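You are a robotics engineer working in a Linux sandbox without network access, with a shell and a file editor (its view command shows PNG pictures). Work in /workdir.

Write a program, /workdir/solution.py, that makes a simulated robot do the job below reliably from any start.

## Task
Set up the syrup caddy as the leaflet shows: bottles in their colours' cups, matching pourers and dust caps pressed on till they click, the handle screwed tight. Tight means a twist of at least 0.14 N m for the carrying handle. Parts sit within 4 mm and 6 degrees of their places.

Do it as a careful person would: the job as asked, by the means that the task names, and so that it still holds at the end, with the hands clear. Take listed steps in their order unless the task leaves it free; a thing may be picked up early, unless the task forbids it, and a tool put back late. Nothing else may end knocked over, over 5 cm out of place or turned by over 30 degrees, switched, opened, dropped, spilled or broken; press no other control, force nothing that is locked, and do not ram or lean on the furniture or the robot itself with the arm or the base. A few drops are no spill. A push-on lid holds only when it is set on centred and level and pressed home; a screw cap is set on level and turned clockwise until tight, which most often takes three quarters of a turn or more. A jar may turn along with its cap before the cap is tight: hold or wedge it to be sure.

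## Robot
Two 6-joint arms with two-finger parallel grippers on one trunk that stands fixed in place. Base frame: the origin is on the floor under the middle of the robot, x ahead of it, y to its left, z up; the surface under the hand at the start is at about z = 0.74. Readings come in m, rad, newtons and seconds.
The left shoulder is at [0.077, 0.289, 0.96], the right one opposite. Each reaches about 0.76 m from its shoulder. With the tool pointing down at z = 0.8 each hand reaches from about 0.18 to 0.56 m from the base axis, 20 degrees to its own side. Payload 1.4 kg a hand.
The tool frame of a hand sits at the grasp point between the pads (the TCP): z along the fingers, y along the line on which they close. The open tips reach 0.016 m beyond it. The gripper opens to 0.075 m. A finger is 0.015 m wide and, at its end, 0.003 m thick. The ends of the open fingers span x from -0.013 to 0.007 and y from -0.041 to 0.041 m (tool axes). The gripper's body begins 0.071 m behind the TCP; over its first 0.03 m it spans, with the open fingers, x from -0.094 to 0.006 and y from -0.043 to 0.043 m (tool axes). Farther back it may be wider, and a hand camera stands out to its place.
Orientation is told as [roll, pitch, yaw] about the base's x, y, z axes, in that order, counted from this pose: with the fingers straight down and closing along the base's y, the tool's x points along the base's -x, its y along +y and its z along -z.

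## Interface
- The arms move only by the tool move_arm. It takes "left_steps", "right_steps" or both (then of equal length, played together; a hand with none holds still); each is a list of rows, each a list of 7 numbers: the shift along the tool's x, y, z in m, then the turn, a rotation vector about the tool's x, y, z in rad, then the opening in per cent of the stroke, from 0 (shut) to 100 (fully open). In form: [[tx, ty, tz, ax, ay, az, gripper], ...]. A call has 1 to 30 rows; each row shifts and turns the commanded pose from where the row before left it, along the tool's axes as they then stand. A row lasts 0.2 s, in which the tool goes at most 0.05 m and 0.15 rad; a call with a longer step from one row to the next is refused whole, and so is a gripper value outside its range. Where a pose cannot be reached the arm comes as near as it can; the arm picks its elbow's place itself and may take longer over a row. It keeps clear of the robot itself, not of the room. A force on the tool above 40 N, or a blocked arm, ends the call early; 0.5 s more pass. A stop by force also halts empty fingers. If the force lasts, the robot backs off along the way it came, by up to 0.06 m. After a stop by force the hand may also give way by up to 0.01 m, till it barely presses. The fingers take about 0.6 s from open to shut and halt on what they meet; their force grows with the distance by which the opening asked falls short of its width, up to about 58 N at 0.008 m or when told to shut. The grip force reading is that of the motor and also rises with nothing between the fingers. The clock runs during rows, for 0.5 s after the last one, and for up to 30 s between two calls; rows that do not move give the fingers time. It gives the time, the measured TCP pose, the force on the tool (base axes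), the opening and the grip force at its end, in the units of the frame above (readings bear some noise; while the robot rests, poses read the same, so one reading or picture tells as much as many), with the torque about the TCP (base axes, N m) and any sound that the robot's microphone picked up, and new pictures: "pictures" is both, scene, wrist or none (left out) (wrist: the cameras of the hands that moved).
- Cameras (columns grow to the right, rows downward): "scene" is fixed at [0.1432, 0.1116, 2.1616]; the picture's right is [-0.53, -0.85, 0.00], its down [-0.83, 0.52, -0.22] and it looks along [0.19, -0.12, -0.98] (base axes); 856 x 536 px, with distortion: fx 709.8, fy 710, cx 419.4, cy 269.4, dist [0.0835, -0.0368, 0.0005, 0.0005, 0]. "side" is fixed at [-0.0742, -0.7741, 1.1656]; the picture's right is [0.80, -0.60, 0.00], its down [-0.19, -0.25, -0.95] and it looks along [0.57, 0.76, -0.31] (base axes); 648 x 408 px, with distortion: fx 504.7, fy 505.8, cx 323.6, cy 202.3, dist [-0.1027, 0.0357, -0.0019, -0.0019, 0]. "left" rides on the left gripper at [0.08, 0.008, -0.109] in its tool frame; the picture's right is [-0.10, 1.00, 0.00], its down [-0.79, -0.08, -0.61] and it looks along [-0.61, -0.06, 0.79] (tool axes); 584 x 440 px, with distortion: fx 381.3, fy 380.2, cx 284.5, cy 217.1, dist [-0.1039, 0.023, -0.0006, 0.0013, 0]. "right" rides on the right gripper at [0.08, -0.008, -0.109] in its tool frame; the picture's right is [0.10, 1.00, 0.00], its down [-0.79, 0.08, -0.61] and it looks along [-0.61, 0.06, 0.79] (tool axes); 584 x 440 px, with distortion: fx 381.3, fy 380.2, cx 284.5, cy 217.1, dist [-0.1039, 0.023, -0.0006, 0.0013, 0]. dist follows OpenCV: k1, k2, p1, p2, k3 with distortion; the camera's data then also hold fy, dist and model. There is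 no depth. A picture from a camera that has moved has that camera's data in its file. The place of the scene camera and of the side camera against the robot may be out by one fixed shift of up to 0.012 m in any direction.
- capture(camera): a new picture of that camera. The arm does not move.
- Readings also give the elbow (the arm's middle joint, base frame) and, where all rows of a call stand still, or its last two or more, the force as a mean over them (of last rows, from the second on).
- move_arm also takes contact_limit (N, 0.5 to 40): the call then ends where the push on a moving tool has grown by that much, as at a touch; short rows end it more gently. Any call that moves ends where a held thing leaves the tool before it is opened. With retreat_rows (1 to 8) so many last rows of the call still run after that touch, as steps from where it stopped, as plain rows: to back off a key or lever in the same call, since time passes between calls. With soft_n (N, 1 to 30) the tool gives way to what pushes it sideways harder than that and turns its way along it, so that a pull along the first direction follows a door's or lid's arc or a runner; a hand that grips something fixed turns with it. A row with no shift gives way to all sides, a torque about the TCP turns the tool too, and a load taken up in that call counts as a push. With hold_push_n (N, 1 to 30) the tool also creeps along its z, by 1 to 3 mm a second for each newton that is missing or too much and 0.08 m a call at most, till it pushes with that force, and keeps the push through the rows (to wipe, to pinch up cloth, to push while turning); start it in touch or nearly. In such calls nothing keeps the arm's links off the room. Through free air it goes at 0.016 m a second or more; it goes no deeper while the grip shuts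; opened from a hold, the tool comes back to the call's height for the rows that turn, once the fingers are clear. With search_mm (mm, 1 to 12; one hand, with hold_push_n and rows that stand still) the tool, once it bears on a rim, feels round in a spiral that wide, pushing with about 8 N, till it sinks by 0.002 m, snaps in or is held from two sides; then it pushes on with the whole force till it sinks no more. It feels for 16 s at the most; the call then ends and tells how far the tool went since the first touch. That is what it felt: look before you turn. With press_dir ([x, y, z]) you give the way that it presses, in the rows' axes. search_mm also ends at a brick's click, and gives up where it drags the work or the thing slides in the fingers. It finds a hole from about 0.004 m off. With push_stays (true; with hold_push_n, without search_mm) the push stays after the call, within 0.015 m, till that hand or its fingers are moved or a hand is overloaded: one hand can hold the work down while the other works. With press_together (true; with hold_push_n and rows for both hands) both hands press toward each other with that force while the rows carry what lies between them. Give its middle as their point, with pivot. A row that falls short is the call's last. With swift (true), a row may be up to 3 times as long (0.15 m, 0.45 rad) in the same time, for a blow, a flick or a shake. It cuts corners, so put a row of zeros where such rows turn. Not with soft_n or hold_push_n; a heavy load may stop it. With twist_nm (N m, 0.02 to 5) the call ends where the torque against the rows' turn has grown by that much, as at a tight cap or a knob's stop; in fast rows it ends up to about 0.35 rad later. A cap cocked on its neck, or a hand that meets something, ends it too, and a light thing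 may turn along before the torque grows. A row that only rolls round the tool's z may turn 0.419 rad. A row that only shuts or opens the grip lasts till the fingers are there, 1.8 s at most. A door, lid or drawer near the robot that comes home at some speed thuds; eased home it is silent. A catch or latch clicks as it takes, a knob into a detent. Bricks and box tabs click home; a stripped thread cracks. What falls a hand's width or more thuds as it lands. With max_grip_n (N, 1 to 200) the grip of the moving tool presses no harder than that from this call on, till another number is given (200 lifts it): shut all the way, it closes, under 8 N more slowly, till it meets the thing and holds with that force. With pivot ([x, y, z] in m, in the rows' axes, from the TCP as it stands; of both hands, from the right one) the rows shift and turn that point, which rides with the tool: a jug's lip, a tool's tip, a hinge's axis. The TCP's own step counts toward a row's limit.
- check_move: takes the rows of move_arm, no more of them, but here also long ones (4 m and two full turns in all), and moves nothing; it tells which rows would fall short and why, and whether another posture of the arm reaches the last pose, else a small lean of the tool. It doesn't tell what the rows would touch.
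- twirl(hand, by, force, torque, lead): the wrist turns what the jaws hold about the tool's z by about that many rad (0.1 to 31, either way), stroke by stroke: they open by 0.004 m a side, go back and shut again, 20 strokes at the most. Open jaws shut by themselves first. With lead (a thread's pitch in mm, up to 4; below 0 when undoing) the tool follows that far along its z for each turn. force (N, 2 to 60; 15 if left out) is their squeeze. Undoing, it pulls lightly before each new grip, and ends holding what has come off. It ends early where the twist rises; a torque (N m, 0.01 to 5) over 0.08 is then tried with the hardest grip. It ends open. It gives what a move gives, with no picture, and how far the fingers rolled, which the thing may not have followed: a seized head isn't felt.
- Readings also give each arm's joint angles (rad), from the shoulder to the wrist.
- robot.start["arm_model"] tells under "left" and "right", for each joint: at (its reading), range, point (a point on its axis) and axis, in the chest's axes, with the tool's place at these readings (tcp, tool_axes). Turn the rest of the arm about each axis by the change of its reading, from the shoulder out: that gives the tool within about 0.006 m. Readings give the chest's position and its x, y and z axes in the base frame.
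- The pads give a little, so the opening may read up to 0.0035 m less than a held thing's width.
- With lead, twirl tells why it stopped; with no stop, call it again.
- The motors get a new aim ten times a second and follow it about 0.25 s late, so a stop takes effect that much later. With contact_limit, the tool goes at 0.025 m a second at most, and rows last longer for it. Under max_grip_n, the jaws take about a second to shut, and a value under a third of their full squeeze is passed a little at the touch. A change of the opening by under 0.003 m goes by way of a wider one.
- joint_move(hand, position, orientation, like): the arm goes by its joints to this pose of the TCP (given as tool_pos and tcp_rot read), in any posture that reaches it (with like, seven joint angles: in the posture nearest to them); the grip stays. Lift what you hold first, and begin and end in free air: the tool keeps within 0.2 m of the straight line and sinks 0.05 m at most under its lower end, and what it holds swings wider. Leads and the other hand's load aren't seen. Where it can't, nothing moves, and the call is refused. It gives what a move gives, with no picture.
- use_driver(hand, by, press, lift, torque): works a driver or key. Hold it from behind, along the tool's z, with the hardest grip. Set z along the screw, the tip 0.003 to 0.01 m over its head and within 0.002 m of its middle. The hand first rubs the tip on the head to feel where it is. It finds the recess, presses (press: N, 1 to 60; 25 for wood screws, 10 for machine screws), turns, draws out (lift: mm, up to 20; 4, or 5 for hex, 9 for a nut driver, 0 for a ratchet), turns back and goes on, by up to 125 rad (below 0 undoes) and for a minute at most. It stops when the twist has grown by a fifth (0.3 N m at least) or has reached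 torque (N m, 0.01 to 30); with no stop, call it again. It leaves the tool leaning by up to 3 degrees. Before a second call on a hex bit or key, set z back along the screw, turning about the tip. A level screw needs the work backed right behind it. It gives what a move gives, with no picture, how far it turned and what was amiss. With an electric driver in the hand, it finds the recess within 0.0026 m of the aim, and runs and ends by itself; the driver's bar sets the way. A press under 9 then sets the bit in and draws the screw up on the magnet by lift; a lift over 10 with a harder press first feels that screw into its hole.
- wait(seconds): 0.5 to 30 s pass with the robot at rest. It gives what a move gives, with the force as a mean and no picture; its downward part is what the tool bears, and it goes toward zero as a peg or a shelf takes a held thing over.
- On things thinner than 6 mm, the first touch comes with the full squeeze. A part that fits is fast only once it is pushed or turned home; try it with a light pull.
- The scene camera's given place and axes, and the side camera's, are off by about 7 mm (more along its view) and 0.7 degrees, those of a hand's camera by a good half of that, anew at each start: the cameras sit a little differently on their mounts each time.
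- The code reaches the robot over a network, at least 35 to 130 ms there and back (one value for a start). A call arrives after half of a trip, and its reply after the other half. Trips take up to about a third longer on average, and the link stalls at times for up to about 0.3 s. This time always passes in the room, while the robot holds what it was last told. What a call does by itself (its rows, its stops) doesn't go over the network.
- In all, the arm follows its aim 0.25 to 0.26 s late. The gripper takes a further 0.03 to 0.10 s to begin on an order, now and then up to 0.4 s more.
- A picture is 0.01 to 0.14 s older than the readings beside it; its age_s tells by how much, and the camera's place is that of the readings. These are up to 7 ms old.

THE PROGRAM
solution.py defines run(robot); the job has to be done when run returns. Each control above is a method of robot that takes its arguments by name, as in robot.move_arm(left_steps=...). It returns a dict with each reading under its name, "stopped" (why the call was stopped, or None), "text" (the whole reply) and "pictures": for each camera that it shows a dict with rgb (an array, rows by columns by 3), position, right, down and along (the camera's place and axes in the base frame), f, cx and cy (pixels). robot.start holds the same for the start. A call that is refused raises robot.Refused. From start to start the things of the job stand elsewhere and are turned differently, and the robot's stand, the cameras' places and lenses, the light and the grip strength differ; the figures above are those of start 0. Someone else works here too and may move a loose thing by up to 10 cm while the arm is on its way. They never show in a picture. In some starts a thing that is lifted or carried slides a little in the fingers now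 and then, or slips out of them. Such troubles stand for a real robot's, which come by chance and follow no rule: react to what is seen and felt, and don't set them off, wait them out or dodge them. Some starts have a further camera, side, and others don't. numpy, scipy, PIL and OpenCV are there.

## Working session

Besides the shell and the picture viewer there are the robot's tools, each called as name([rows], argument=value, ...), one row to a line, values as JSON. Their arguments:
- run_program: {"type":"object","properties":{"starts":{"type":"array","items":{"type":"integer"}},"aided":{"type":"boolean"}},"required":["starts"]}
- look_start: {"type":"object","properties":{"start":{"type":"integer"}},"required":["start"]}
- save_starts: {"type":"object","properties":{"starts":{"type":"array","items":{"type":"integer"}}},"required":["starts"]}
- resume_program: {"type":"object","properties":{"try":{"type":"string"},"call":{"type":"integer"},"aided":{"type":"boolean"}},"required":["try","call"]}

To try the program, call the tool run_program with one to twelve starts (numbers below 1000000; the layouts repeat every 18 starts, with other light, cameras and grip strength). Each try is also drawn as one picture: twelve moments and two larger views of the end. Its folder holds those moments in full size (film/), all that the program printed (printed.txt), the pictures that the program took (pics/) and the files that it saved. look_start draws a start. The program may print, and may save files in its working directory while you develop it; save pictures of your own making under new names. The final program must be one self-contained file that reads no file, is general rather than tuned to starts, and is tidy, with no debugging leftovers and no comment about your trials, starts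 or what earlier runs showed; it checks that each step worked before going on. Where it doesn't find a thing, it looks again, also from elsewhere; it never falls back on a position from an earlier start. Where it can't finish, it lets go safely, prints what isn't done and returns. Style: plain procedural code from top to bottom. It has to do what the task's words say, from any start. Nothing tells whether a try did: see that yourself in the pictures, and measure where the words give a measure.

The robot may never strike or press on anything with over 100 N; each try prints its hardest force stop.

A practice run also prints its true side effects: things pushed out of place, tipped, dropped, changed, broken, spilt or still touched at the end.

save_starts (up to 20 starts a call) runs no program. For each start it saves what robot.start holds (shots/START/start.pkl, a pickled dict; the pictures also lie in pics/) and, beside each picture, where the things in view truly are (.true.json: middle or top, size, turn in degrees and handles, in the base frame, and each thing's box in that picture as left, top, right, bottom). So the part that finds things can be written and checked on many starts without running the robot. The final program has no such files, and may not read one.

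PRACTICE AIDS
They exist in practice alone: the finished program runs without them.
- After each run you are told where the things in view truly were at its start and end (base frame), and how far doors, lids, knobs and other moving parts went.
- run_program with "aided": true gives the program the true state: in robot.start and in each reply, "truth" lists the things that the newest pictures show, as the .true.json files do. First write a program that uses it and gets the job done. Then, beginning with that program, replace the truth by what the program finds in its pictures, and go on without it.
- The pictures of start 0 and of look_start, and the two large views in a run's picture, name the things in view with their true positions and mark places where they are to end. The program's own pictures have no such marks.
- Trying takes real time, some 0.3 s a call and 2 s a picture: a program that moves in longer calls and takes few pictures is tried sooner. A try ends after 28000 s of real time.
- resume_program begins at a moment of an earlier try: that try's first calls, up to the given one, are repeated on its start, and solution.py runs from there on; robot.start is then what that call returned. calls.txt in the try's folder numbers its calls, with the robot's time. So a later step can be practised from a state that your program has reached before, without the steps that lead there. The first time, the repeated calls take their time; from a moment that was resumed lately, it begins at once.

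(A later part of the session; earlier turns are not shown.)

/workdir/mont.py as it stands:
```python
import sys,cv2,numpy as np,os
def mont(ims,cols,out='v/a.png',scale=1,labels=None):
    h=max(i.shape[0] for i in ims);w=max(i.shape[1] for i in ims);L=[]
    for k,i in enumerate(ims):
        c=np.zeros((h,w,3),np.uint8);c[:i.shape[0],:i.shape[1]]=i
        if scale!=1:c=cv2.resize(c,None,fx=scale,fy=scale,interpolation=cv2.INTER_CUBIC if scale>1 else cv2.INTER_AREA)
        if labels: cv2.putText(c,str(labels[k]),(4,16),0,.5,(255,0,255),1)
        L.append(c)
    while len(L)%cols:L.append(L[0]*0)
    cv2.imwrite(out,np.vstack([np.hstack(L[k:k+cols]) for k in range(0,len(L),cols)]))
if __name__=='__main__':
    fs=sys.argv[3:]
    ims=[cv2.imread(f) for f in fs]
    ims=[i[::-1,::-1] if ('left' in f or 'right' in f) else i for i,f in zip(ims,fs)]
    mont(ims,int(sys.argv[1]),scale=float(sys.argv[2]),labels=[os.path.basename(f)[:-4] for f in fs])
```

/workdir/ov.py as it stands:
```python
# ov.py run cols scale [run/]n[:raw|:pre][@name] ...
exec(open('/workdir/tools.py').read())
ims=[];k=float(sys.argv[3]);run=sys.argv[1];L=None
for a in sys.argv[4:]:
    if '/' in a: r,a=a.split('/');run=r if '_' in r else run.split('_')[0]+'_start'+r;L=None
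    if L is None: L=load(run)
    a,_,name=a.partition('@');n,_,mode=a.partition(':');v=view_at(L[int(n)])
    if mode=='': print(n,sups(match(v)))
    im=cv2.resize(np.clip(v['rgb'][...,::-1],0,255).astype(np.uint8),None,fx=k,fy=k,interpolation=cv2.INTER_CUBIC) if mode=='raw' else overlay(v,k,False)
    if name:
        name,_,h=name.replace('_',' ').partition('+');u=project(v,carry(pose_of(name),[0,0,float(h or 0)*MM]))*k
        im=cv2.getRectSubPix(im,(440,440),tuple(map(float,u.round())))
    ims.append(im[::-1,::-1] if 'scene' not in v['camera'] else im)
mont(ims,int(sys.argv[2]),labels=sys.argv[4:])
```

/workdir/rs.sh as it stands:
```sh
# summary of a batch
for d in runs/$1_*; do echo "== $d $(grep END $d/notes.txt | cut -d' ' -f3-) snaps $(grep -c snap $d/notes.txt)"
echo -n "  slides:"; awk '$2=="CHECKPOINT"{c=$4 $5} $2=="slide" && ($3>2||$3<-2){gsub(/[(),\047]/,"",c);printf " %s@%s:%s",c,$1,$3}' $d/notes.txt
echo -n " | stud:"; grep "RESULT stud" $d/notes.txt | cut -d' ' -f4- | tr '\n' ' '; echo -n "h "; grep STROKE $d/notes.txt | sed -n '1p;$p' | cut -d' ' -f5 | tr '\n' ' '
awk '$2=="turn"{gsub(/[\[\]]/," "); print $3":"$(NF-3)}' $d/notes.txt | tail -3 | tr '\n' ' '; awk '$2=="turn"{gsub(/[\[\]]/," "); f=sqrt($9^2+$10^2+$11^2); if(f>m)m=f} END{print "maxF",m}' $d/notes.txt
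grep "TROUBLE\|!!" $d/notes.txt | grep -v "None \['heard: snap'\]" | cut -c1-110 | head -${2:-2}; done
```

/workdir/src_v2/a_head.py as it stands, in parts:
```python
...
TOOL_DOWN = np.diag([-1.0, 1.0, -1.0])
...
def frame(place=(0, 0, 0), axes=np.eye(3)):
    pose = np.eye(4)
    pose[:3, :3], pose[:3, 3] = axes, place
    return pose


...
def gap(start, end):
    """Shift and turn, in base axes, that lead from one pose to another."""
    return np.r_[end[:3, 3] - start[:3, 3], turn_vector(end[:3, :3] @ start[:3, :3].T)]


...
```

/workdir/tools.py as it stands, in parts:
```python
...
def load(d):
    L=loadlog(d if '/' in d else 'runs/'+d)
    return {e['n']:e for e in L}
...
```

run_program(starts=[3,5,7,12,13,14,15,16,17,18,19,29], aided=true)

```text
start 3: the program ran to its end; ended at 1146 s after 891 calls; force stops 0; side effects: none; picture: runs/014_start3/film.png
truly, at the start (base frame, m): syrup caddy base middle [0.616, 0.039, 0.762], turned -93.0 degrees; red syrup bottle middle [0.42, 0.274, 0.801], turned -78.0 degrees; green syrup bottle middle [0.618, 0.258, 0.801], turned -109.0 degrees; yellow syrup bottle middle [0.483, 0.435, 0.801], turned -101.0 degrees; blue syrup bottle middle [0.549, 0.249, 0.801], turned -100.0 degrees; purple syrup bottle middle [0.545, 0.351, 0.801], turned -82.0 degrees; red pourer middle [0.508, -0.258, 0.785], turned -95.0 degrees; red dust cap middle [0.45, -0.358, 0.782], turned -95.0 degrees; green pourer middle [0.5, -0.362, 0.785], turned -95.0 degrees; green dust cap middle [0.463, -0.202, 0.782], turned -95.0 degrees; yellow pourer middle [0.517, -0.155, 0.785], turned -95.0 degrees; yellow dust cap middle [0.454, -0.306, 0.782], turned -95.0 degrees; blue pourer middle [0.513, -0.206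, 0.785], turned -95.0 degrees; blue dust cap middle [0.468, -0.15, 0.782], turned -95.0 degrees; purple pourer middle [0.504, -0.31, 0.785], turned -95.0 degrees; purple dust cap middle [0.459, -0.254, 0.782], turned -95.0 degrees
truly, at the end (base frame, m): syrup caddy base middle [0.424, 0.004, 0.762], turned -91.0 degrees; red syrup bottle middle [0.356, 0.006, 0.823], turned -118.0 degrees; green syrup bottle middle [0.403, -0.061, 0.823], turned -122.0 degrees; yellow syrup bottle middle [0.479, -0.035, 0.823], turned -157.0 degrees; blue syrup bottle middle [0.48, 0.045, 0.823], turned -128.0 degrees; purple syrup bottle middle [0.403, 0.07, 0.823], turned -74.0 degrees; red pourer middle [0.356, 0.006, 0.899], turned -56.0 degrees; red dust cap middle [0.356, 0.006, 0.928], turned -62.0 degrees; green pourer middle [0.403, -0.061, 0.899], turned -50.0 degrees; green dust cap middle [0.403, -0.061, 0.928], turned -72.0 degrees; yellow pourer middle [0.479, -0.035, 0.899], turned -78.0 degrees; yellow dust cap middle [0.479, -0.035, 0.928], turned -61.0 degrees; blue pourer middle [0.48, 0.045, 0.899], turned -62.0 degrees; blue dust cap middle [0.48, 0.045, 0.928], turned -58.0 degrees; purple pourer middle [0.403, 0.07, 0.899], turned 8.0 degrees; purple dust cap middle [0.403, 0.07, 0.928], turned 12.0 degrees
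Setback: something holds the right hand off
Setback: something holds the right hand off
Setback: something holds the right hand off
Setback: something holds the right hand off
Setback: something holds the right hand off
Giving up: too many setbacks
Setback: the handle is not where it was
Not fitted: handle

start 5: the program ran to its end; ended at 1287 s after 1082 calls; force stops 0; side effects: none; picture: runs/014_start5/film.png
truly, at the start (base frame, m): syrup caddy base middle [0.542, 0.047, 0.762], turned -96.0 degrees; red syrup bottle middle [0.393, 0.229, 0.801], turned -104.0 degrees; green syrup bottle middle [0.648, 0.262, 0.801], turned -74.0 degrees; yellow syrup bottle middle [0.498, 0.463, 0.801], turned -76.0 degrees; blue syrup bottle middle [0.566, 0.218, 0.801], turned -73.0 degrees; purple syrup bottle middle [0.561, 0.347, 0.801], turned -118.0 degrees; red pourer middle [0.521, -0.279, 0.785], turned -99.0 degrees; red dust cap middle [0.455, -0.373, 0.782], turned -99.0 degrees; green pourer middle [0.504, -0.381, 0.785], turned -99.0 degrees; green dust cap middle [0.48, -0.219, 0.782], turned -99.0 degrees; yellow pourer middle [0.538, -0.176, 0.785], turned -99.0 degrees; yellow dust cap middle [0.463, -0.322, 0.782], turned -99.0 degrees; blue pourer middle [0.529, -0.227, 0.785], turned -99.0 degrees; blue dust cap middle [0.488, -0.168, 0.782], turned -99.0 degrees; purple pourer middle [0.512, -0.33, 0.785], turned -99.0 degrees; purple dust cap middle [0.471, -0.27, 0.782], turned -99.0 degrees
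truly, at the end (base frame, m): syrup caddy base middle [0.402, 0.005, 0.762], turned -93.0 degrees; red syrup bottle middle [0.335, 0.009, 0.823], turned -141.0 degrees; green syrup bottle middle [0.377, -0.058, 0.823], turned -109.0 degrees; yellow syrup bottle middle [0.455, -0.038, 0.823], turned -134.0 degrees; blue syrup bottle middle [0.459, 0.042, 0.823], turned -116.0 degrees; purple syrup bottle middle [0.384, 0.072, 0.823], turned -112.0 degrees; red pourer middle [0.335, 0.009, 0.899], turned -56.0 degrees; red dust cap middle [0.335, 0.009, 0.928], turned -66.0 degrees; green pourer middle [0.377, -0.058, 0.899], turned -53.0 degrees; green dust cap middle [0.377, -0.058, 0.928], turned -74.0 degrees; yellow pourer middle [0.455, -0.038, 0.899], turned -79.0 degrees; yellow dust cap middle [0.455, -0.038, 0.928], turned -64.0 degrees; blue pourer middle [0.459, 0.042, 0.899], turned -57.0 degrees; blue dust cap middle [0.459, 0.042, 0.928], turned -59.0 degrees; purple pourer middle [0.384, 0.072, 0.899], turned 6.0 degrees; purple dust cap middle [0.384, 0.072, 0.928], turned 10.0 degrees
The caddy is set up.

start 7: the program ran to its end; ended at 1418 s after 1094 calls; force stops 0; side effects: none; picture: runs/014_start7/film.png
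truly, at the start (base frame, m): syrup caddy base middle [0.535, 0.056, 0.762], turned -76.0 degrees; red syrup bottle middle [0.488, 0.299, 0.801], turned -95.0 degrees; green syrup bottle middle [0.643, 0.267, 0.801], turned -82.0 degrees; yellow syrup bottle middle [0.415, 0.434, 0.801], turned -60.0 degrees; blue syrup bottle middle [0.569, 0.296, 0.801], turned -119.0 degrees; purple syrup bottle middle [0.693, 0.372, 0.801], turned -76.0 degrees; red pourer middle [0.532, -0.255, 0.785], turned -85.0 degrees; red dust cap middle [0.492, -0.363, 0.782], turned -85.0 degrees; green pourer middle [0.542, -0.358, 0.785], turned -85.0 degrees; green dust cap middle [0.477, -0.208, 0.782], turned -85.0 degrees; yellow pourer middle [0.522, -0.151, 0.785], turned -85.0 degrees; yellow dust cap middle [0.487, -0.311, 0.782], turned -85.0 degrees; blue pourer middle [0.527, -0.203, 0.785], turned -85.0 degrees; blue dust cap middle [0.473, -0.156, 0.782], turned -85.0 degrees; purple pourer middle [0.537, -0.307, 0.785], turned -85.0 degrees; purple dust cap middle [0.482, -0.259, 0.782], turned -85.0 degrees
truly, at the end (base frame, m): syrup caddy base middle [0.422, 0.009, 0.762], turned -71.0 degrees; red syrup bottle middle [0.359, -0.012, 0.823], turned -142.0 degrees; green syrup bottle middle [0.424, -0.058, 0.823], turned -58.0 degrees; yellow syrup bottle middle [0.488, -0.011, 0.823], turned -113.0 degrees; blue syrup bottle middle [0.462, 0.066, 0.823], turned -143.0 degrees; purple syrup bottle middle [0.382, 0.064, 0.823], turned -112.0 degrees; red pourer middle [0.359, -0.012, 0.899], turned -41.0 degrees; red dust cap middle [0.359, -0.012, 0.928], turned -32.0 degrees; green pourer middle [0.424, -0.058, 0.899], turned 20.0 degrees; green dust cap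 middle [0.424, -0.058, 0.928], turned -60.0 degrees; yellow pourer middle [0.488, -0.011, 0.899], turned -65.0 degrees; yellow dust cap middle [0.488, -0.011, 0.928], turned -46.0 degrees; blue pourer middle [0.462, 0.066, 0.899], turned -52.0 degrees; blue dust cap middle [0.462, 0.066, 0.928], turned -52.0 degrees; purple pourer middle [0.382, 0.064, 0.899], turned 30.0 degrees; purple dust cap middle [0.382, 0.064, 0.928], turned 23.0 degrees
Setback: something holds the right hand off
Setback: the handle is not where it was
The caddy is set up.

start 12: the program ran to its end; ended at 1251 s after 1049 calls; force stops 0; side effects: none; picture: runs/014_start12/film.png
truly, at the start (base frame, m): syrup caddy base middle [0.544, -0.024, 0.762], turned -84.0 degrees; red syrup bottle middle [0.386, 0.162, 0.801], turned -123.0 degrees; green syrup bottle middle [0.65, 0.227, 0.801], turned -99.0 degrees; yellow syrup bottle middle [0.527, 0.359, 0.801], turned -85.0 degrees; blue syrup bottle middle [0.471, 0.144, 0.801], turned -103.0 degrees; purple syrup bottle middle [0.577, 0.263, 0.801], turned -98.0 degrees; red pourer middle [0.439, -0.318, 0.785], turned -85.0 degrees; red dust cap middle [0.399, -0.426, 0.782], turned -85.0 degrees; green pourer middle [0.449, -0.421, 0.785], turned -85.0 degrees; green dust cap middle [0.385, -0.271, 0.782], turned -85.0 degrees; yellow pourer middle [0.43, -0.214, 0.785], turned -85.0 degrees; yellow dust cap middle [0.394, -0.374, 0.782], turned -85.0 degrees; blue pourer middle [0.434, -0.266, 0.785], turned -85.0 degrees; blue dust cap middle [0.38, -0.219, 0.782], turned -85.0 degrees; purple pourer middle [0.444, -0.37, 0.785], turned -85.0 degrees; purple dust cap middle [0.39, -0.322, 0.782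], turned -85.0 degrees
truly, at the end (base frame, m): syrup caddy base middle [0.417, -0.001, 0.762], turned -85.0 degrees; red syrup bottle middle [0.349, -0.006, 0.823], turned -148.0 degrees; green syrup bottle middle [0.403, -0.066, 0.823], turned -121.0 degrees; yellow syrup bottle middle [0.476, -0.034, 0.823], turned -131.0 degrees; blue syrup bottle middle [0.468, 0.046, 0.823], turned -131.0 degrees; purple syrup bottle middle [0.39, 0.063, 0.823], turned -76.0 degrees; red pourer middle [0.349, -0.006, 0.899], turned -35.0 degrees; red dust cap middle [0.349, -0.006, 0.928], turned -14.0 degrees; green pourer middle [0.403, -0.066, 0.899], turned 20.0 degrees; green dust cap middle [0.403, -0.066, 0.928], turned -56.0 degrees; yellow pourer middle [0.476, -0.034, 0.899], turned -68.0 degrees; yellow dust cap middle [0.476, -0.034, 0.928], turned -52.0 degrees; blue pourer middle [0.468, 0.046, 0.899], turned -49.0 degrees; blue dust cap middle [0.468, 0.046, 0.928], turned -58.0 degrees; purple pourer middle [0.39, 0.063, 0.899], turned 27.0 degrees; purple dust cap middle [0.39, 0.063, 0.928], turned 26.0 degrees
The caddy is set up.

start 13: the program ran to its end; ended at 1264 s after 1021 calls; force stops 0; side effects: none; picture: runs/014_start13/film.png
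truly, at the start (base frame, m): syrup caddy base middle [0.585, 0.06, 0.762], turned -101.0 degrees; red syrup bottle middle [0.494, 0.316, 0.801], turned -53.0 degrees; green syrup bottle middle [0.609, 0.296, 0.801], turned -64.0 degrees; yellow syrup bottle middle [0.448, 0.47, 0.801], turned -81.0 degrees; blue syrup bottle middle [0.513, 0.23, 0.801], turned -79.0 degrees; purple syrup bottle middle [0.552, 0.413, 0.801], turned -65.0 degrees; red pourer middle [0.563, -0.285, 0.785], turned -107.0 degrees; red dust cap middle [0.485, -0.37, 0.782], turned -107.0 degrees; green pourer middle [0.533, -0.384, 0.785], turned -107.0 degrees; green dust cap middle [0.531, -0.22, 0.782], turned -107.0 degrees; yellow pourer middle [0.594, -0.185, 0.785], turned -107.0 degrees; yellow dust cap middle [0.5, -0.32, 0.782], turned -107.0 degrees; blue pourer middle [0.578, -0.235, 0.785], turned -107.0 degrees; blue dust cap middle [0.546, -0.171, 0.782], turned -107.0 degrees; purple pourer middle [0.548, -0.335, 0.785], turned -107.0 degrees; purple dust cap middle [0.515, -0.27, 0.782], turned -107.0 degrees
truly, at the end (base frame, m): syrup caddy base middle [0.385, -0.002, 0.762], turned -126.0 degrees; red syrup bottle middle [0.329, 0.037, 0.823], turned -116.0 degrees; green syrup bottle middle [0.329, -0.042, 0.823], turned -130.0 degrees; yellow syrup bottle middle [0.405, -0.068, 0.823], turned -172.0 degrees; blue syrup bottle middle [0.453, -0.003, 0.823], turned -158.0 degrees; purple syrup bottle middle [0.406, 0.063, 0.823], turned -138.0 degrees; red pourer middle [0.329, 0.037, 0.899], turned -87.0 degrees; red dust cap middle [0.329, 0.037, 0.928], turned -87.0 degrees; green pourer middle [0.329, -0.042, 0.899], turned -88.0 degrees; green dust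 cap middle [0.329, -0.042, 0.928], turned -106.0 degrees; yellow pourer middle [0.405, -0.068, 0.899], turned -114.0 degrees; yellow dust cap middle [0.405, -0.068, 0.928], turned -92.0 degrees; blue pourer middle [0.453, -0.003, 0.899], turned -85.0 degrees; blue dust cap middle [0.453, -0.003, 0.928], turned -127.0 degrees; purple pourer middle [0.406, 0.063, 0.899], turned -22.0 degrees; purple dust cap middle [0.406, 0.063, 0.928], turned -19.0 degrees
Setback: the left arm stopped: stopped in row 7 (left hand): the held thing left the tool; the commanded pose is now the measured one
Setback: something holds the right hand off
Setback: something holds the right hand off
Setback: the handle is not where it was
Setback: the handle is not where it was
Setback: the handle is not where it was
Giving up: too many setbacks
Not fitted: handle

start 14: the program ran to its end; ended at 1623 s after 1203 calls; force stops 0; side effects: none; picture: runs/014_start14/film.png
truly, at the start (base frame, m): syrup caddy base middle [0.631, -0.006, 0.762], turned -97.0 degrees; red syrup bottle middle [0.402, 0.191, 0.801], turned -69.0 degrees; green syrup bottle middle [0.572, 0.259, 0.801], turned -77.0 degrees; yellow syrup bottle middle [0.57, 0.42, 0.801], turned -74.0 degrees; blue syrup bottle middle [0.507, 0.171, 0.801], turned -72.0 degrees; purple syrup bottle middle [0.694, 0.291, 0.801], turned -96.0 degrees; red pourer middle [0.49, -0.282, 0.785], turned -70.0 degrees; red dust cap middle [0.477, -0.397, 0.782], turned -70.0 degrees; green pourer middle [0.525, -0.38, 0.785], turned -70.0 degrees; green dust cap middle [0.425, -0.25, 0.782], turned -70.0 degrees; yellow pourer middle [0.455, -0.184, 0.785], turned -70.0 degrees; yellow dust cap middle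 [0.46, -0.348, 0.782], turned -70.0 degrees; blue pourer middle [0.472, -0.233, 0.785], turned -70.0 degrees; blue dust cap middle [0.408, -0.201, 0.782], turned -70.0 degrees; purple pourer middle [0.507, -0.331, 0.785], turned -70.0 degrees; purple dust cap middle [0.443, -0.299, 0.782], turned -70.0 degrees
truly, at the end (base frame, m): syrup caddy base middle [0.409, 0.002, 0.762], turned -106.0 degrees; red syrup bottle middle [0.342, 0.019, 0.823], turned -156.0 degrees; green syrup bottle middle [0.371, -0.055, 0.823], turned -110.0 degrees; yellow syrup bottle middle [0.45, -0.051, 0.823], turned -137.0 degrees; blue syrup bottle middle [0.472, 0.027, 0.823], turned -98.0 degrees; purple syrup bottle middle [0.407, 0.069, 0.823], turned -139.0 degrees; red pourer middle [0.342, 0.019, 0.899], turned -38.0 degrees; red dust cap middle [0.342, 0.019, 0.928], turned -20.0 degrees; green pourer middle [0.371, -0.055, 0.899], turned -33.0 degrees; green dust cap middle [0.371, -0.055, 0.928], turned -52.0 degrees; yellow pourer middle [0.45, -0.051, 0.899], turned -65.0 degrees; yellow dust cap middle [0.45, -0.051, 0.928], turned -42.0 degrees; blue pourer middle [0.472, 0.027, 0.899], turned -58.0 degrees; blue dust cap middle [0.472, 0.027, 0.928], turned -59.0 degrees; purple pourer middle [0.407, 0.069, 0.899], turned 18.0 degrees; purple dust cap middle [0.407, 0.069, 0.928], turned 14.0 degrees
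Setback: something holds the right hand off
Setback: the handle's thread has not caught
Setback: the handle has shifted in the fingers
Setback: the handle is not where it was
The caddy is set up.

start 15: the program ran to its end; ended at 1330 s after 1036 calls; force stops 0; side effects: none; picture: runs/014_start15/film.png
truly, at the start (base frame, m): syrup caddy base middle [0.537, 0.039, 0.762], turned -80.0 degrees; red syrup bottle middle [0.454, 0.331, 0.801], turned -98.0 degrees; green syrup bottle middle [0.625, 0.233, 0.801], turned -71.0 degrees; yellow syrup bottle middle [0.502, 0.479, 0.801], turned -60.0 degrees; blue syrup bottle middle [0.541, 0.207, 0.801], turned -109.0 degrees; purple syrup bottle middle [0.63, 0.403, 0.801], turned -77.0 degrees; red pourer middle [0.532, -0.253, 0.785], turned -91.0 degrees; red dust cap middle [0.48, -0.356, 0.782], turned -91.0 degrees; green pourer middle [0.53, -0.357, 0.785], turned -91.0 degrees; green dust cap middle [0.484, -0.2, 0.782], turned -91.0 degrees; yellow pourer middle [0.535, -0.149, 0.785], turned -91.0 degrees; yellow dust cap middle [0.481, -0.304, 0.782], turned -91.0 degrees; blue pourer middle [0.534, -0.201, 0.785], turned -91.0 degrees; blue dust cap middle [0.485, -0.148, 0.782], turned -91.0 degrees; purple pourer middle [0.531, -0.305, 0.785], turned -91.0 degrees; purple dust cap middle [0.482, -0.252, 0.782], turned -91.0 degrees
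truly, at the end (base frame, m): syrup caddy base middle [0.418, 0.006, 0.762], turned -81.0 degrees; red syrup bottle middle [0.351, -0.004, 0.823], turned -155.0 degrees; green syrup bottle middle [0.407, -0.061, 0.823], turned -85.0 degrees; yellow syrup bottle middle [0.478, -0.025, 0.823], turned -121.0 degrees; blue syrup bottle middle [0.466, 0.054, 0.823], turned -139.0 degrees; purple syrup bottle middle [0.388, 0.067, 0.823], turned -138.0 degrees; red pourer middle [0.351, -0.004, 0.899], turned -58.0 degrees; red dust cap middle [0.351, -0.004, 0.928], turned -72.0 degrees; green pourer middle [0.407, -0.061, 0.899], turned -46.0 degrees; green dust cap middle [0.407, -0.061, 0.928], turned -68.0 degrees; yellow pourer middle [0.478, -0.025, 0.899], turned -77.0 degrees; yellow dust cap middle [0.478, -0.025, 0.928], turned -59.0 degrees; blue pourer middle [0.466, 0.054, 0.899], turned -60.0 degrees; blue dust cap middle [0.466, 0.054, 0.928], turned -60.0 degrees; purple pourer middle [0.388, 0.067, 0.899], turned 5.0 degrees; purple dust cap middle [0.388, 0.067, 0.928], turned 10.0 degrees
Setback: the handle is not where it was
Setback: the handle is not where it was
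Setback: the handle is not where it was
Setback: the handle is not where it was
Setback: the handle is not where it was
Giving up: too many setbacks
Not fitted: handle

start 16: the program ran to its end; ended at 1161 s after 904 calls; force stops 0; side effects: none; picture: runs/014_start16/film.png
truly, at the start (base frame, m): syrup caddy base middle [0.532, -0.041, 0.762], turned -73.0 degrees; red syrup bottle middle [0.393, 0.152, 0.801], turned -103.0 degrees; green syrup bottle middle [0.601, 0.187, 0.801], turned -76.0 degrees; yellow syrup bottle middle [0.467, 0.353, 0.801], turned -68.0 degrees; blue syrup bottle middle [0.528, 0.136, 0.801], turned -71.0 degrees; purple syrup bottle middle [0.582, 0.302, 0.801], turned -53.0 degrees; red pourer middle [0.492, -0.34, 0.785], turned -84.0 degrees; red dust cap middle [0.453, -0.449, 0.782], turned -84.0 degrees; green pourer middle [0.503, -0.443, 0.785], turned -84.0 degrees; green dust cap middle [0.437, -0.293, 0.782], turned -84.0 degrees; yellow pourer middle [0.481, -0.236, 0.785], turned -84.0 degrees; yellow dust cap middle [0.447, -0.397, 0.782], turned -84.0 degrees; blue pourer middle [0.486, -0.288, 0.785], turned -84.0 degrees; blue dust cap middle [0.431, -0.242, 0.782], turned -84.0 degrees; purple pourer middle [0.497, -0.392, 0.785], turned -84.0 degrees; purple dust cap middle [0.442, -0.345, 0.782], turned -84.0 degrees
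truly, at the end (base frame, m): syrup caddy base middle [0.417, 0.004, 0.762], turned -75.0 degrees; red syrup bottle middle [0.353, -0.013, 0.823], turned -125.0 degrees; green syrup bottle middle [0.415, -0.063, 0.823], turned -81.0 degrees; yellow syrup bottle middle [0.482, -0.019, 0.823], turned -111.0 degrees; blue syrup bottle middle [0.461, 0.057, 0.823], turned -95.0 degrees; purple syrup bottle middle [0.38, 0.061, 0.823], turned -103.0 degrees; red pourer middle [0.353, -0.013, 0.899], turned -32.0 degrees; red dust cap middle [0.353, -0.013, 0.928], turned -16.0 degrees; green pourer middle [0.415, -0.063, 0.899], turned 18.0 degrees; green dust cap middle [0.415, -0.063, 0.928], turned -50.0 degrees; yellow pourer middle [0.482, -0.019, 0.899], turned -59.0 degrees; yellow dust cap middle [0.482, -0.019, 0.928], turned -47.0 degrees; blue pourer middle [0.461, 0.057, 0.899], turned -41.0 degrees; blue dust cap middle [0.461, 0.057, 0.928], turned -50.0 degrees; purple pourer middle [0.38, 0.061, 0.899], turned 31.0 degrees; purple dust cap middle [0.38, 0.061, 0.928], turned 27.0 degrees
Setback: something holds the right hand off
Setback: something holds the right hand off
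Setback: something holds the right hand off
Setback: something holds the right hand off
Setback: something holds the right hand off
Giving up: too many setbacks
Setback: the handle is not where it was
Not fitted: handle

start 17: the program ran to its end; ended at 1332 s after 1073 calls; force stops 0; side effects: none; picture: runs/014_start17/film.png
truly, at the start (base frame, m): syrup caddy base middle [0.535, -0.008, 0.762], turned -107.0 degrees; red syrup bottle middle [0.408, 0.283, 0.801], turned -76.0 degrees; green syrup bottle middle [0.677, 0.182, 0.801], turned -73.0 degrees; yellow syrup bottle middle [0.37, 0.374, 0.801], turned -122.0 degrees; blue syrup bottle middle [0.535, 0.212, 0.801], turned -126.0 degrees; purple syrup bottle middle [0.552, 0.31, 0.801], turned -113.0 degrees; red pourer middle [0.473, -0.298, 0.785], turned -66.0 degrees; red dust cap middle [0.469, -0.413, 0.782], turned -66.0 degrees; green pourer middle [0.514, -0.393, 0.785], turned -66.0 degrees; green dust cap middle [0.406, -0.27, 0.782], turned -66.0 degrees; yellow pourer middle [0.431, -0.203, 0.785], turned -66.0 degrees; yellow dust cap middle [0.448, -0.366, 0.782], turned -66.0 degrees; blue pourer middle [0.452, -0.25, 0.785], turned -66.0 degrees; blue dust cap middle [0.385, -0.223, 0.782], turned -66.0 degrees; purple pourer middle [0.494, -0.346, 0.785], turned -66.0 degrees; purple dust cap middle [0.427, -0.318, 0.782], turned -66.0 degrees
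truly, at the end (base frame, m): syrup caddy base middle [0.404, 0.001, 0.762], turned -108.0 degrees; red syrup bottle middle [0.34, 0.023, 0.823], turned -99.0 degrees; green syrup bottle middle [0.364, -0.054, 0.823], turned -111.0 degrees; yellow syrup bottle middle [0.444, -0.054, 0.823], turned -175.0 degrees; blue syrup bottle middle [0.468, 0.022, 0.823], turned -173.0 degrees; purple syrup bottle middle [0.404, 0.069, 0.823], turned -147.0 degrees; red pourer middle [0.34, 0.023, 0.899], turned -14.0 degrees; red dust cap middle [0.34, 0.023, 0.928], turned -1.0 degrees; green pourer middle [0.364, -0.054, 0.899], turned 26.0 degrees; green dust cap middle [0.364, -0.054, 0.928], turned -33.0 degrees; yellow pourer middle [0.444, -0.054, 0.899], turned -47.0 degrees; yellow dust cap middle [0.444, -0.054, 0.928], turned -23.0 degrees; blue pourer middle [0.468, 0.022, 0.899], turned -41.0 degrees; blue dust cap middle [0.468, 0.022, 0.928], turned -42.0 degrees; purple pourer middle [0.404, 0.069, 0.899], turned 21.0 degrees; purple dust cap middle [0.404, 0.069, 0.928], turned 7.0 degrees
The caddy is set up.

start 18: the program ran to its end; ended at 1295 s after 1071 calls; force stops 0; side effects: none; picture: runs/014_start18/film.png
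truly, at the start (base frame, m): syrup caddy base middle [0.588, 0.07, 0.762], turned -91.0 degrees; red syrup bottle middle [0.475, 0.231, 0.801], turned -84.0 degrees; green syrup bottle middle [0.622, 0.26, 0.801], turned -94.0 degrees; yellow syrup bottle middle [0.468, 0.339, 0.801], turned -102.0 degrees; blue syrup bottle middle [0.552, 0.223, 0.801], turned -91.0 degrees; purple syrup bottle middle [0.664, 0.351, 0.801], turned -118.0 degrees; red pourer middle [0.538, -0.252, 0.785], turned -78.0 degrees; red dust cap middle [0.511, -0.364, 0.782], turned -78.0 degrees; green pourer middle [0.56, -0.354, 0.785], turned -78.0 degrees; green dust cap middle [0.479, -0.211, 0.782], turned -78.0 degrees; yellow pourer middle [0.517, -0.15, 0.785], turned -78.0 degrees; yellow dust cap middle [0.5, -0.313, 0.782], turned -78.0 degrees; blue pourer middle [0.527, -0.201, 0.785], turned -78.0 degrees; blue dust cap middle [0.468, -0.16, 0.782], turned -78.0 degrees; purple pourer middle [0.549, -0.303, 0.785], turned -78.0 degrees; purple dust cap middle [0.489, -0.262, 0.782], turned -78.0 degrees
truly, at the end (base frame, m): syrup caddy base middle [0.409, 0.006, 0.762], turned -90.0 degrees; red syrup bottle middle [0.343, 0.007, 0.823], turned -123.0 degrees; green syrup bottle middle [0.39, -0.058, 0.823], turned -115.0 degrees; yellow syrup bottle middle [0.466, -0.033, 0.823], turned -147.0 degrees; blue syrup bottle middle [0.465, 0.047, 0.823], turned -122.0 degrees; purple syrup bottle middle [0.388, 0.07, 0.823], turned 169.0 degrees; red pourer middle [0.343, 0.007, 0.899], turned -38.0 degrees; red dust cap middle [0.343, 0.007, 0.928], turned -20.0 degrees; green pourer middle [0.39, -0.058, 0.899], turned 21.0 degrees; green dust cap middle [0.39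, -0.058, 0.928], turned -56.0 degrees; yellow pourer middle [0.466, -0.033, 0.899], turned -65.0 degrees; yellow dust cap middle [0.466, -0.033, 0.928], turned -46.0 degrees; blue pourer middle [0.465, 0.047, 0.899], turned -51.0 degrees; blue dust cap middle [0.465, 0.047, 0.928], turned -58.0 degrees; purple pourer middle [0.388, 0.07, 0.899], turned 28.0 degrees; purple dust cap middle [0.388, 0.07, 0.928], turned 23.0 degrees
The caddy is set up.

start 19: the program ran to its end; ended at 742 s after 582 calls; force stops 0; side effects: none; picture: runs/014_start19/film.png
truly, at the start (base frame, m): syrup caddy base middle [0.595, 0.023, 0.762], turned -87.0 degrees; red syrup bottle middle [0.491, 0.352, 0.801], turned -67.0 degrees; green syrup bottle middle [0.633, 0.294, 0.801], turned -87.0 degrees; yellow syrup bottle middle [0.364, 0.298, 0.801], turned -105.0 degrees; blue syrup bottle middle [0.562, 0.254, 0.801], turned -120.0 degrees; purple syrup bottle middle [0.684, 0.4, 0.801], turned -58.0 degrees; red pourer middle [0.491, -0.253, 0.785], turned -97.0 degrees; red dust cap middle [0.428, -0.351, 0.782], turned -97.0 degrees; green pourer middle [0.478, -0.357, 0.785], turned -97.0 degrees; green dust cap middle [0.447, -0.196, 0.782], turned -97.0 degrees; yellow pourer middle [0.503, -0.15, 0.785], turned -97.0 degrees; yellow dust cap middle [0.435, -0.299, 0.782], turned -97.0 degrees; blue pourer middle [0.497, -0.202, 0.785], turned -97.0 degrees; blue dust cap middle [0.454, -0.144, 0.782], turned -97.0 degrees; purple pourer middle [0.484, -0.305, 0.785], turned -97.0 degrees; purple dust cap middle [0.441, -0.247, 0.782], turned -97.0 degrees
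truly, at the end (base frame, m): syrup caddy base middle [0.43, 0.015, 0.762], turned -86.0 degrees; red syrup bottle middle [0.364, 0.011, 0.823], turned -119.0 degrees; green syrup bottle middle [0.414, -0.05, 0.823], turned -108.0 degrees; yellow syrup bottle middle [0.488, -0.022, 0.823], turned -143.0 degrees; blue syrup bottle middle [0.483, 0.057, 0.823], turned -158.0 degrees; purple syrup bottle middle [0.406, 0.077, 0.823], turned -119.0 degrees; red pourer middle [0.364, 0.011, 0.899], turned -57.0 degrees; red dust cap middle [0.428, -0.351, 0.782], turned -97.0 degrees; green pourer middle [0.414, -0.05, 0.899], turned -53.0 degrees; green dust cap middle [0.447, -0.196, 0.782], turned -97.0 degrees; yellow pourer middle [0.488, -0.022, 0.899], turned -82.0 degrees; yellow dust cap middle [0.435, -0.299, 0.782], turned -97.0 degrees; blue pourer middle [0.483, 0.057, 0.899], turned -59.0 degrees; blue dust cap middle [0.483, 0.057, 0.928], turned -54.0 degrees; purple pourer middle [0.406, 0.077, 0.899], turned 6.0 degrees; purple dust cap middle [0.379, -0.195, 0.752], turned -104.0 degrees
Setback: the right arm stopped: stopped in row 20 (right hand): the held thing left the tool; the commanded pose is now the measured one
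Setback: the purple cap is not where it was
Setback: the purple cap is not where it was
Setback: the purple cap is not where it was
Setback: the purple cap is not where it was
Giving up: too many setbacks
Not fitted: red cap, green cap, yellow cap, purple cap, handle

start 29: the program ran to its end; ended at 1373 s after 1104 calls; force stops 0; side effects: none; picture: runs/014_start29/film.png
truly, at the start (base frame, m): syrup caddy base middle [0.632, -0.091, 0.762], turned -80.0 degrees; red syrup bottle middle [0.497, 0.208, 0.801], turned -116.0 degrees; green syrup bottle middle [0.638, 0.154, 0.801], turned -70.0 degrees; yellow syrup bottle middle [0.525, 0.31, 0.801], turned -51.0 degrees; blue syrup bottle middle [0.467, 0.023, 0.801], turned -105.0 degrees; purple syrup bottle middle [0.679, 0.246, 0.801], turned -96.0 degrees; red pourer middle [0.486, -0.38, 0.785], turned -101.0 degrees; red dust cap middle [0.417, -0.472, 0.782], turned -101.0 degrees; green pourer middle [0.466, -0.482, 0.785], turned -101.0 degrees; green dust cap middle [0.447, -0.319, 0.782], turned -101.0 degrees; yellow pourer middle [0.506, -0.278, 0.785], turned -101.0 degrees; yellow dust cap middle [0.427, -0.421, 0.782], turned -101.0 degrees; blue pourer middle [0.496, -0.329, 0.785], turned -101.0 degrees; blue dust cap middle [0.457, -0.268, 0.782], turned -101.0 degrees; purple pourer middle [0.476, -0.431, 0.785], turned -101.0 degrees; purple dust cap middle [0.437, -0.37, 0.782], turned -101.0 degrees
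truly, at the end (base frame, m): syrup caddy base middle [0.426, -0.015, 0.762], turned -90.0 degrees; red syrup bottle middle [0.359, -0.014, 0.823], turned -160.0 degrees; green syrup bottle middle [0.406, -0.079, 0.823], turned -106.0 degrees; yellow syrup bottle middle [0.482, -0.055, 0.823], turned -99.0 degrees; blue syrup bottle middle [0.482, 0.025, 0.823], turned -117.0 degrees; purple syrup bottle middle [0.406, 0.051, 0.823], turned -156.0 degrees; red pourer middle [0.359, -0.014, 0.899], turned -54.0 degrees; red dust cap middle [0.359, -0.014, 0.928], turned -40.0 degrees; green pourer middle [0.406, -0.079, 0.899], turned -56.0 degrees; green dust cap middle [0.406, -0.079, 0.928], turned -73.0 degrees; yellow pourer middle [0.482, -0.055, 0.899], turned -80.0 degrees; yellow dust cap middle [0.482, -0.055, 0.928], turned -59.0 degrees; blue pourer middle [0.482, 0.025, 0.899], turned -67.0 degrees; blue dust cap middle [0.482, 0.025, 0.928], turned -68.0 degrees; purple pourer middle [0.406, 0.051, 0.899], turned 16.0 degrees; purple dust cap middle [0.406, 0.051, 0.928], turned 8.0 degrees
The caddy is set up.
```

```bash
cd /workdir && bash rs.sh 014 1; for s in 3 16; do grep -m1 -B22 "TROUBLE" runs/014_start$s/notes.txt | grep -v TRUTH| cut -c1-160; done
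```

```text
== runs/014_start12 real 1292 s cpu 62 s snaps 10
  slides: @143:7.5 | stud:[0.2 0.  6.2] h 6.3 1.7 1320:0.2 1328:0.24 1336:0.59 maxF 6.99571
== runs/014_start13 real 1298 s cpu 92 s snaps 10
  slides: | stud:[-1.2 -0.5 12.7] [0.6 0.3 5.7] h 6.7 8.4 304:0.06 312:0. 320:0.04 maxF 12.8767
229    !! stopped in row 7 (left hand): the held thing left the tool; the commanded pose is now the measured o
== runs/014_start14 real 1572 s cpu 105 s snaps 10
  slides: nut@841:4.5 nut@847:3.0 nut@862:-3.0 | stud:[-1.5 -0.7 -6.4] [1.  1.3 6.4] h 6.1 0.6 1328:0.19 1336:0.2 1344:0.41 maxF 10.0841
758 TROUBLE something holds the right hand off
== runs/014_start15 real 1300 s cpu 74 s snaps 10
  slides: | stud:[1.  0.1 6.1] h 6.4 5.8 992:-0.02 1000:0.03 1008:-0.01 maxF 10.5896
853 TROUBLE the handle is not where it was
== runs/014_start16 real 1182 s cpu 84 s snaps 10
  slides: | stud:h maxF 
772 TROUBLE something holds the right hand off
== runs/014_start17 real 1313 s cpu 60 s snaps 10
  slides: | stud:[ 0.2 -1.6  7.1] h 7.9 0.9 1336:0.2 1344:0.21 1352:0.44 maxF 10.8839
== runs/014_start18 real 1358 s cpu 61 s snaps 10
  slides: @736:7.5 | stud:[ 0.6  1.1 -2.5] h -0.9 0.4 1360:0.22 1368:0.2 1376:0.73 maxF 10.9279
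== runs/014_start19 real 803 s cpu 48 s snaps 6
  slides: | stud:h maxF 
538    !! stopped in row 20 (right hand): the held thing left the tool; the commanded pose is now the measured
== runs/014_start29 real 1408 s cpu 71 s snaps 10
  slides: | stud:[0.2 0.1 5.6] h 5.7 1.9 1368:0.19 1376:0.17 1384:0.48 maxF 11.0711
== runs/014_start3 real 1180 s cpu 89 s snaps 10
  slides: | stud:h maxF 
762 TROUBLE something holds the right hand off
== runs/014_start5 real 1253 s cpu 67 s snaps 10
  slides: | stud:[0.7 0.4 5.9] h 3.6 -2.9 1328:0.26 1336:0.24 1344:0.69 maxF 8.31986
== runs/014_start7 real 1376 s cpu 75 s snaps 10
  slides: @130:3.0 @175:12.0 | stud:[0.3 1.1 5.1] h 6.8 4.1 1272:0.22 1280:0.26 1288:0.7 maxF 8.60291
765 TROUBLE something holds the right hand off
745    in hand [ 2.1  0.2 11.8] -24.8
745 way right 0.04 [[0.454, -0.427, 1.1], [0.322, -0.084, 1.1], [0.376, -0.04, 1.1], [0.415, -0.008, 1.005]]
748    slide 0.0 01321110000000100000
748    look right 0.2s bBot3 pBot0 yBot2 Cad9 bCap9 pCap9 rCap9 yCap9 bCup7 Han4 bPou8 pPou9 yPou9
748 rod right camera [0. 0.] [ 69. 168.] 0.62 0.44
750    look left  0.2s gBot2 pBot7 rBot8 yBot5 Cad7 gCup6 pCup6 rCup9 yCup5
750 rod left camera [5.  4.4] [15. 57.] 0.47 0.32
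750    in hand [ 2.7  0.2 11.1] -25.8
755    slide 0.0 01300000000000000000
755    look right 0.2s bBot0 pBot6 rBot5 Cad7 bCap9 pCap9 rCap9 Han4 bPou9 pPou4 rPou9
755 rod right camera [-0.8 -0.2] [ 72. 168.] 0.64 0.4
757    look left  0.2s gBot2 pBot7 rBot8 yBot7 Cad7 gCup6 pCup6 rCup8 yCup5
757    in hand [ 2.5  0.1 11.4] -26.4
760    slide 0.0 01510011100000000000
760    look right 0.2s bBot4 pBot4 rBot3 Cad7 bCap9 gCap9 rCap9 yCap8 pCup5 Han6 bPou9 pPou6 rPou8
760 rod right camera [-0.4 -0.4] [ 72. 168.] 0.66 0.49
762    look left  0.2s gBot2 pBot7 rBot8 yBot7 Cad8 gCup6 pCup6 rCup8 yCup5
762    in hand [ 2.7  0.2 11.1] -26.8
762 TROUBLE something holds the right hand off
755    in hand [ 3.4  0.1 11.2] -28.0
755 way right 0.12 [[0.423, -0.451, 1.133], [0.362, -0.05, 1.112], [0.405, -0.001, 1.005]]
758    slide 0.0 01410010000000000000
758    look right 0.2s bBot2 yBot3 Cad9 bCap9 pCap9 yCap9 Han5 bPou8 pPou9 yPou9
758 rod right camera [0. 0.] [ 84. 168.] 0.63 0.48
760    look left  0.3s gBot0 pBot7 rBot7 yBot3 Cad6 gCup5 pCup6 rCup8 yCup5 Sle3
760 rod left camera [10.8  8.2] [15. 66.] 0.41 0.35
760    in hand [ 3.2  0.1 11.2] -27.2
765    slide 0.0 01310010011000000000
765    look right 0.2s bBot3 pBot4 Cad6 bCap9 pCap9 rCap9 Han4 bPou9 pPou6 rPou8
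765 rod right camera [0. 0.] [ 81. 168.] 0.58 0.43
767    look left  0.2s gBot0 pBot7 rBot8 yBot5 Cad6 gCup5 pCup7 rCup8 yCup5 Sle3
767    in hand [ 3.1  0.1 11.3] -26.6
770    slide 0.0 01310011111100000000
770    look right 0.2s bBot4 pBot4 rBot3 Cad8 bCap9 rCap9 yCap9 pCup3 Han5 bPou9 pPou7 rPou8
770 rod right camera [0. 0.] [ 78. 168.] 0.57 0.44
772    look left  0.3s gBot0 pBot7 rBot7 yBot7 Cad6 gCup5 pCup6 rCup8 yCup6 Sle3
772    in hand [ 2.9  0.1 11.4] -26.0
772 TROUBLE something holds the right hand off
```

```bash
cd /workdir && cat > calls.py <<'E'
exec(open('/workdir/tools.py').read())
L=load(sys.argv[1]);h=sys.argv[4] if len(sys.argv)>4 else 'right'
for n in range(int(sys.argv[2]),int(sys.argv[3])+1):
    e=L[n];o=e['out']
    if e['name']=='move_arm':
        rd=frame(o[h+'_tool_pos'],Rotation.from_euler('xyz',o[h+'_tcp_rot']).as_matrix()@TOOL_DOWN)
        print(n,next(iter(e['kw']))[0],len(next(iter(e['kw'].values()))),o[h+'_tool_pos'],o[h+'_tcp_rot'],'lag',(gap(rd,e['aim'][h])*1e3).round(),o[h+'_ft_force'],o[h+'_torque'],o[h+'_opening'],[l for l in o['text'].split('\n') if 'heard' in l])
E
python3 calls.py 014_start3 745 762; python3 calls.py 014_start16 755 772; python3 ov.py 014_start3 3 1 750:raw 757:raw 762:raw 16/760:raw 767:raw 772:raw
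```

```text
746 r 28 [0.4188, 0.0109, 1.0148] [0.031, -0.517, 0.738] lag [  1.   3.   5.   9. -11.   7.] [-0.5, 1.1, -0.6] [-0.01, 0.02, 0.01] 0.0325 []
751 r 30 [0.422, 0.0103, 1.0092] [0.028, -0.529, 1.224] lag [  2.   3.  -1.  18.   2. 607.] [-0.4, 1.2, -2.3] [0.03, -0.01, -0.02] 0.0325 []
752 r 30 [0.4445, 0.0235, 1.0047] [-0.071, -0.567, 1.773] lag [-20. -10.   3. -39.  80. 111.] [2.7, 2.3, -1.9] [0.07, -0.19, 0.0] 0.0325 []
753 r 7 [0.4464, 0.026, 1.0026] [-0.11, -0.574, 1.871] lag [-22. -12.   5. -59. 108.  34.] [0.4, 1.3, -1.6] [0.16, -0.21, -0.01] 0.0325 []
758 r 7 [0.405, -0.0004, 0.992] [0.04, -0.504, 1.808] lag [ -5.  -1.   9. -10.  31.  28.] [2.2, 1.1, -0.8] [0.07, -0.06, -0.04] 0.0325 []
756 r 30 [0.4108, 0.011, 1.0117] [0.106, -0.551, 0.627] lag [ 2.  1.  6.  6. -8.  3.] [-1.3, -1.1, -2.7] [0.05, -0.02, -0.02] 0.0328 []
761 r 30 [0.4121, 0.0124, 1.0094] [0.101, -0.544, 1.12] lag [  3.  -1.  -3.  -7.   3. 598.] [-2.3, -1.6, -2.6] [0.0, -0.03, 0.04] 0.0328 []
762 r 30 [0.422, 0.0174, 1.0063] [0.052, -0.555, 1.635] lag [ -7.  -6.  -0. -22.  41. 109.] [-3.0, -1.8, -2.9] [0.07, -0.08, 0.01] 0.0328 []
763 r 7 [0.4242, 0.0194, 1.0018] [0.02, -0.567, 1.735] lag [-10.  -8.   4. -40.  65.  26.] [-1.4, -0.3, -3.2] [0.09, -0.19, 0.02] 0.0328 []
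768 r 6 [0.3985, -0.0028, 0.9908] [0.102, -0.511, 1.696] lag [ 5.  0.  6. -3. -3. 23.] [2.0, 1.2, -1.3] [0.02, 0.04, -0.03] 0.0328 []
```

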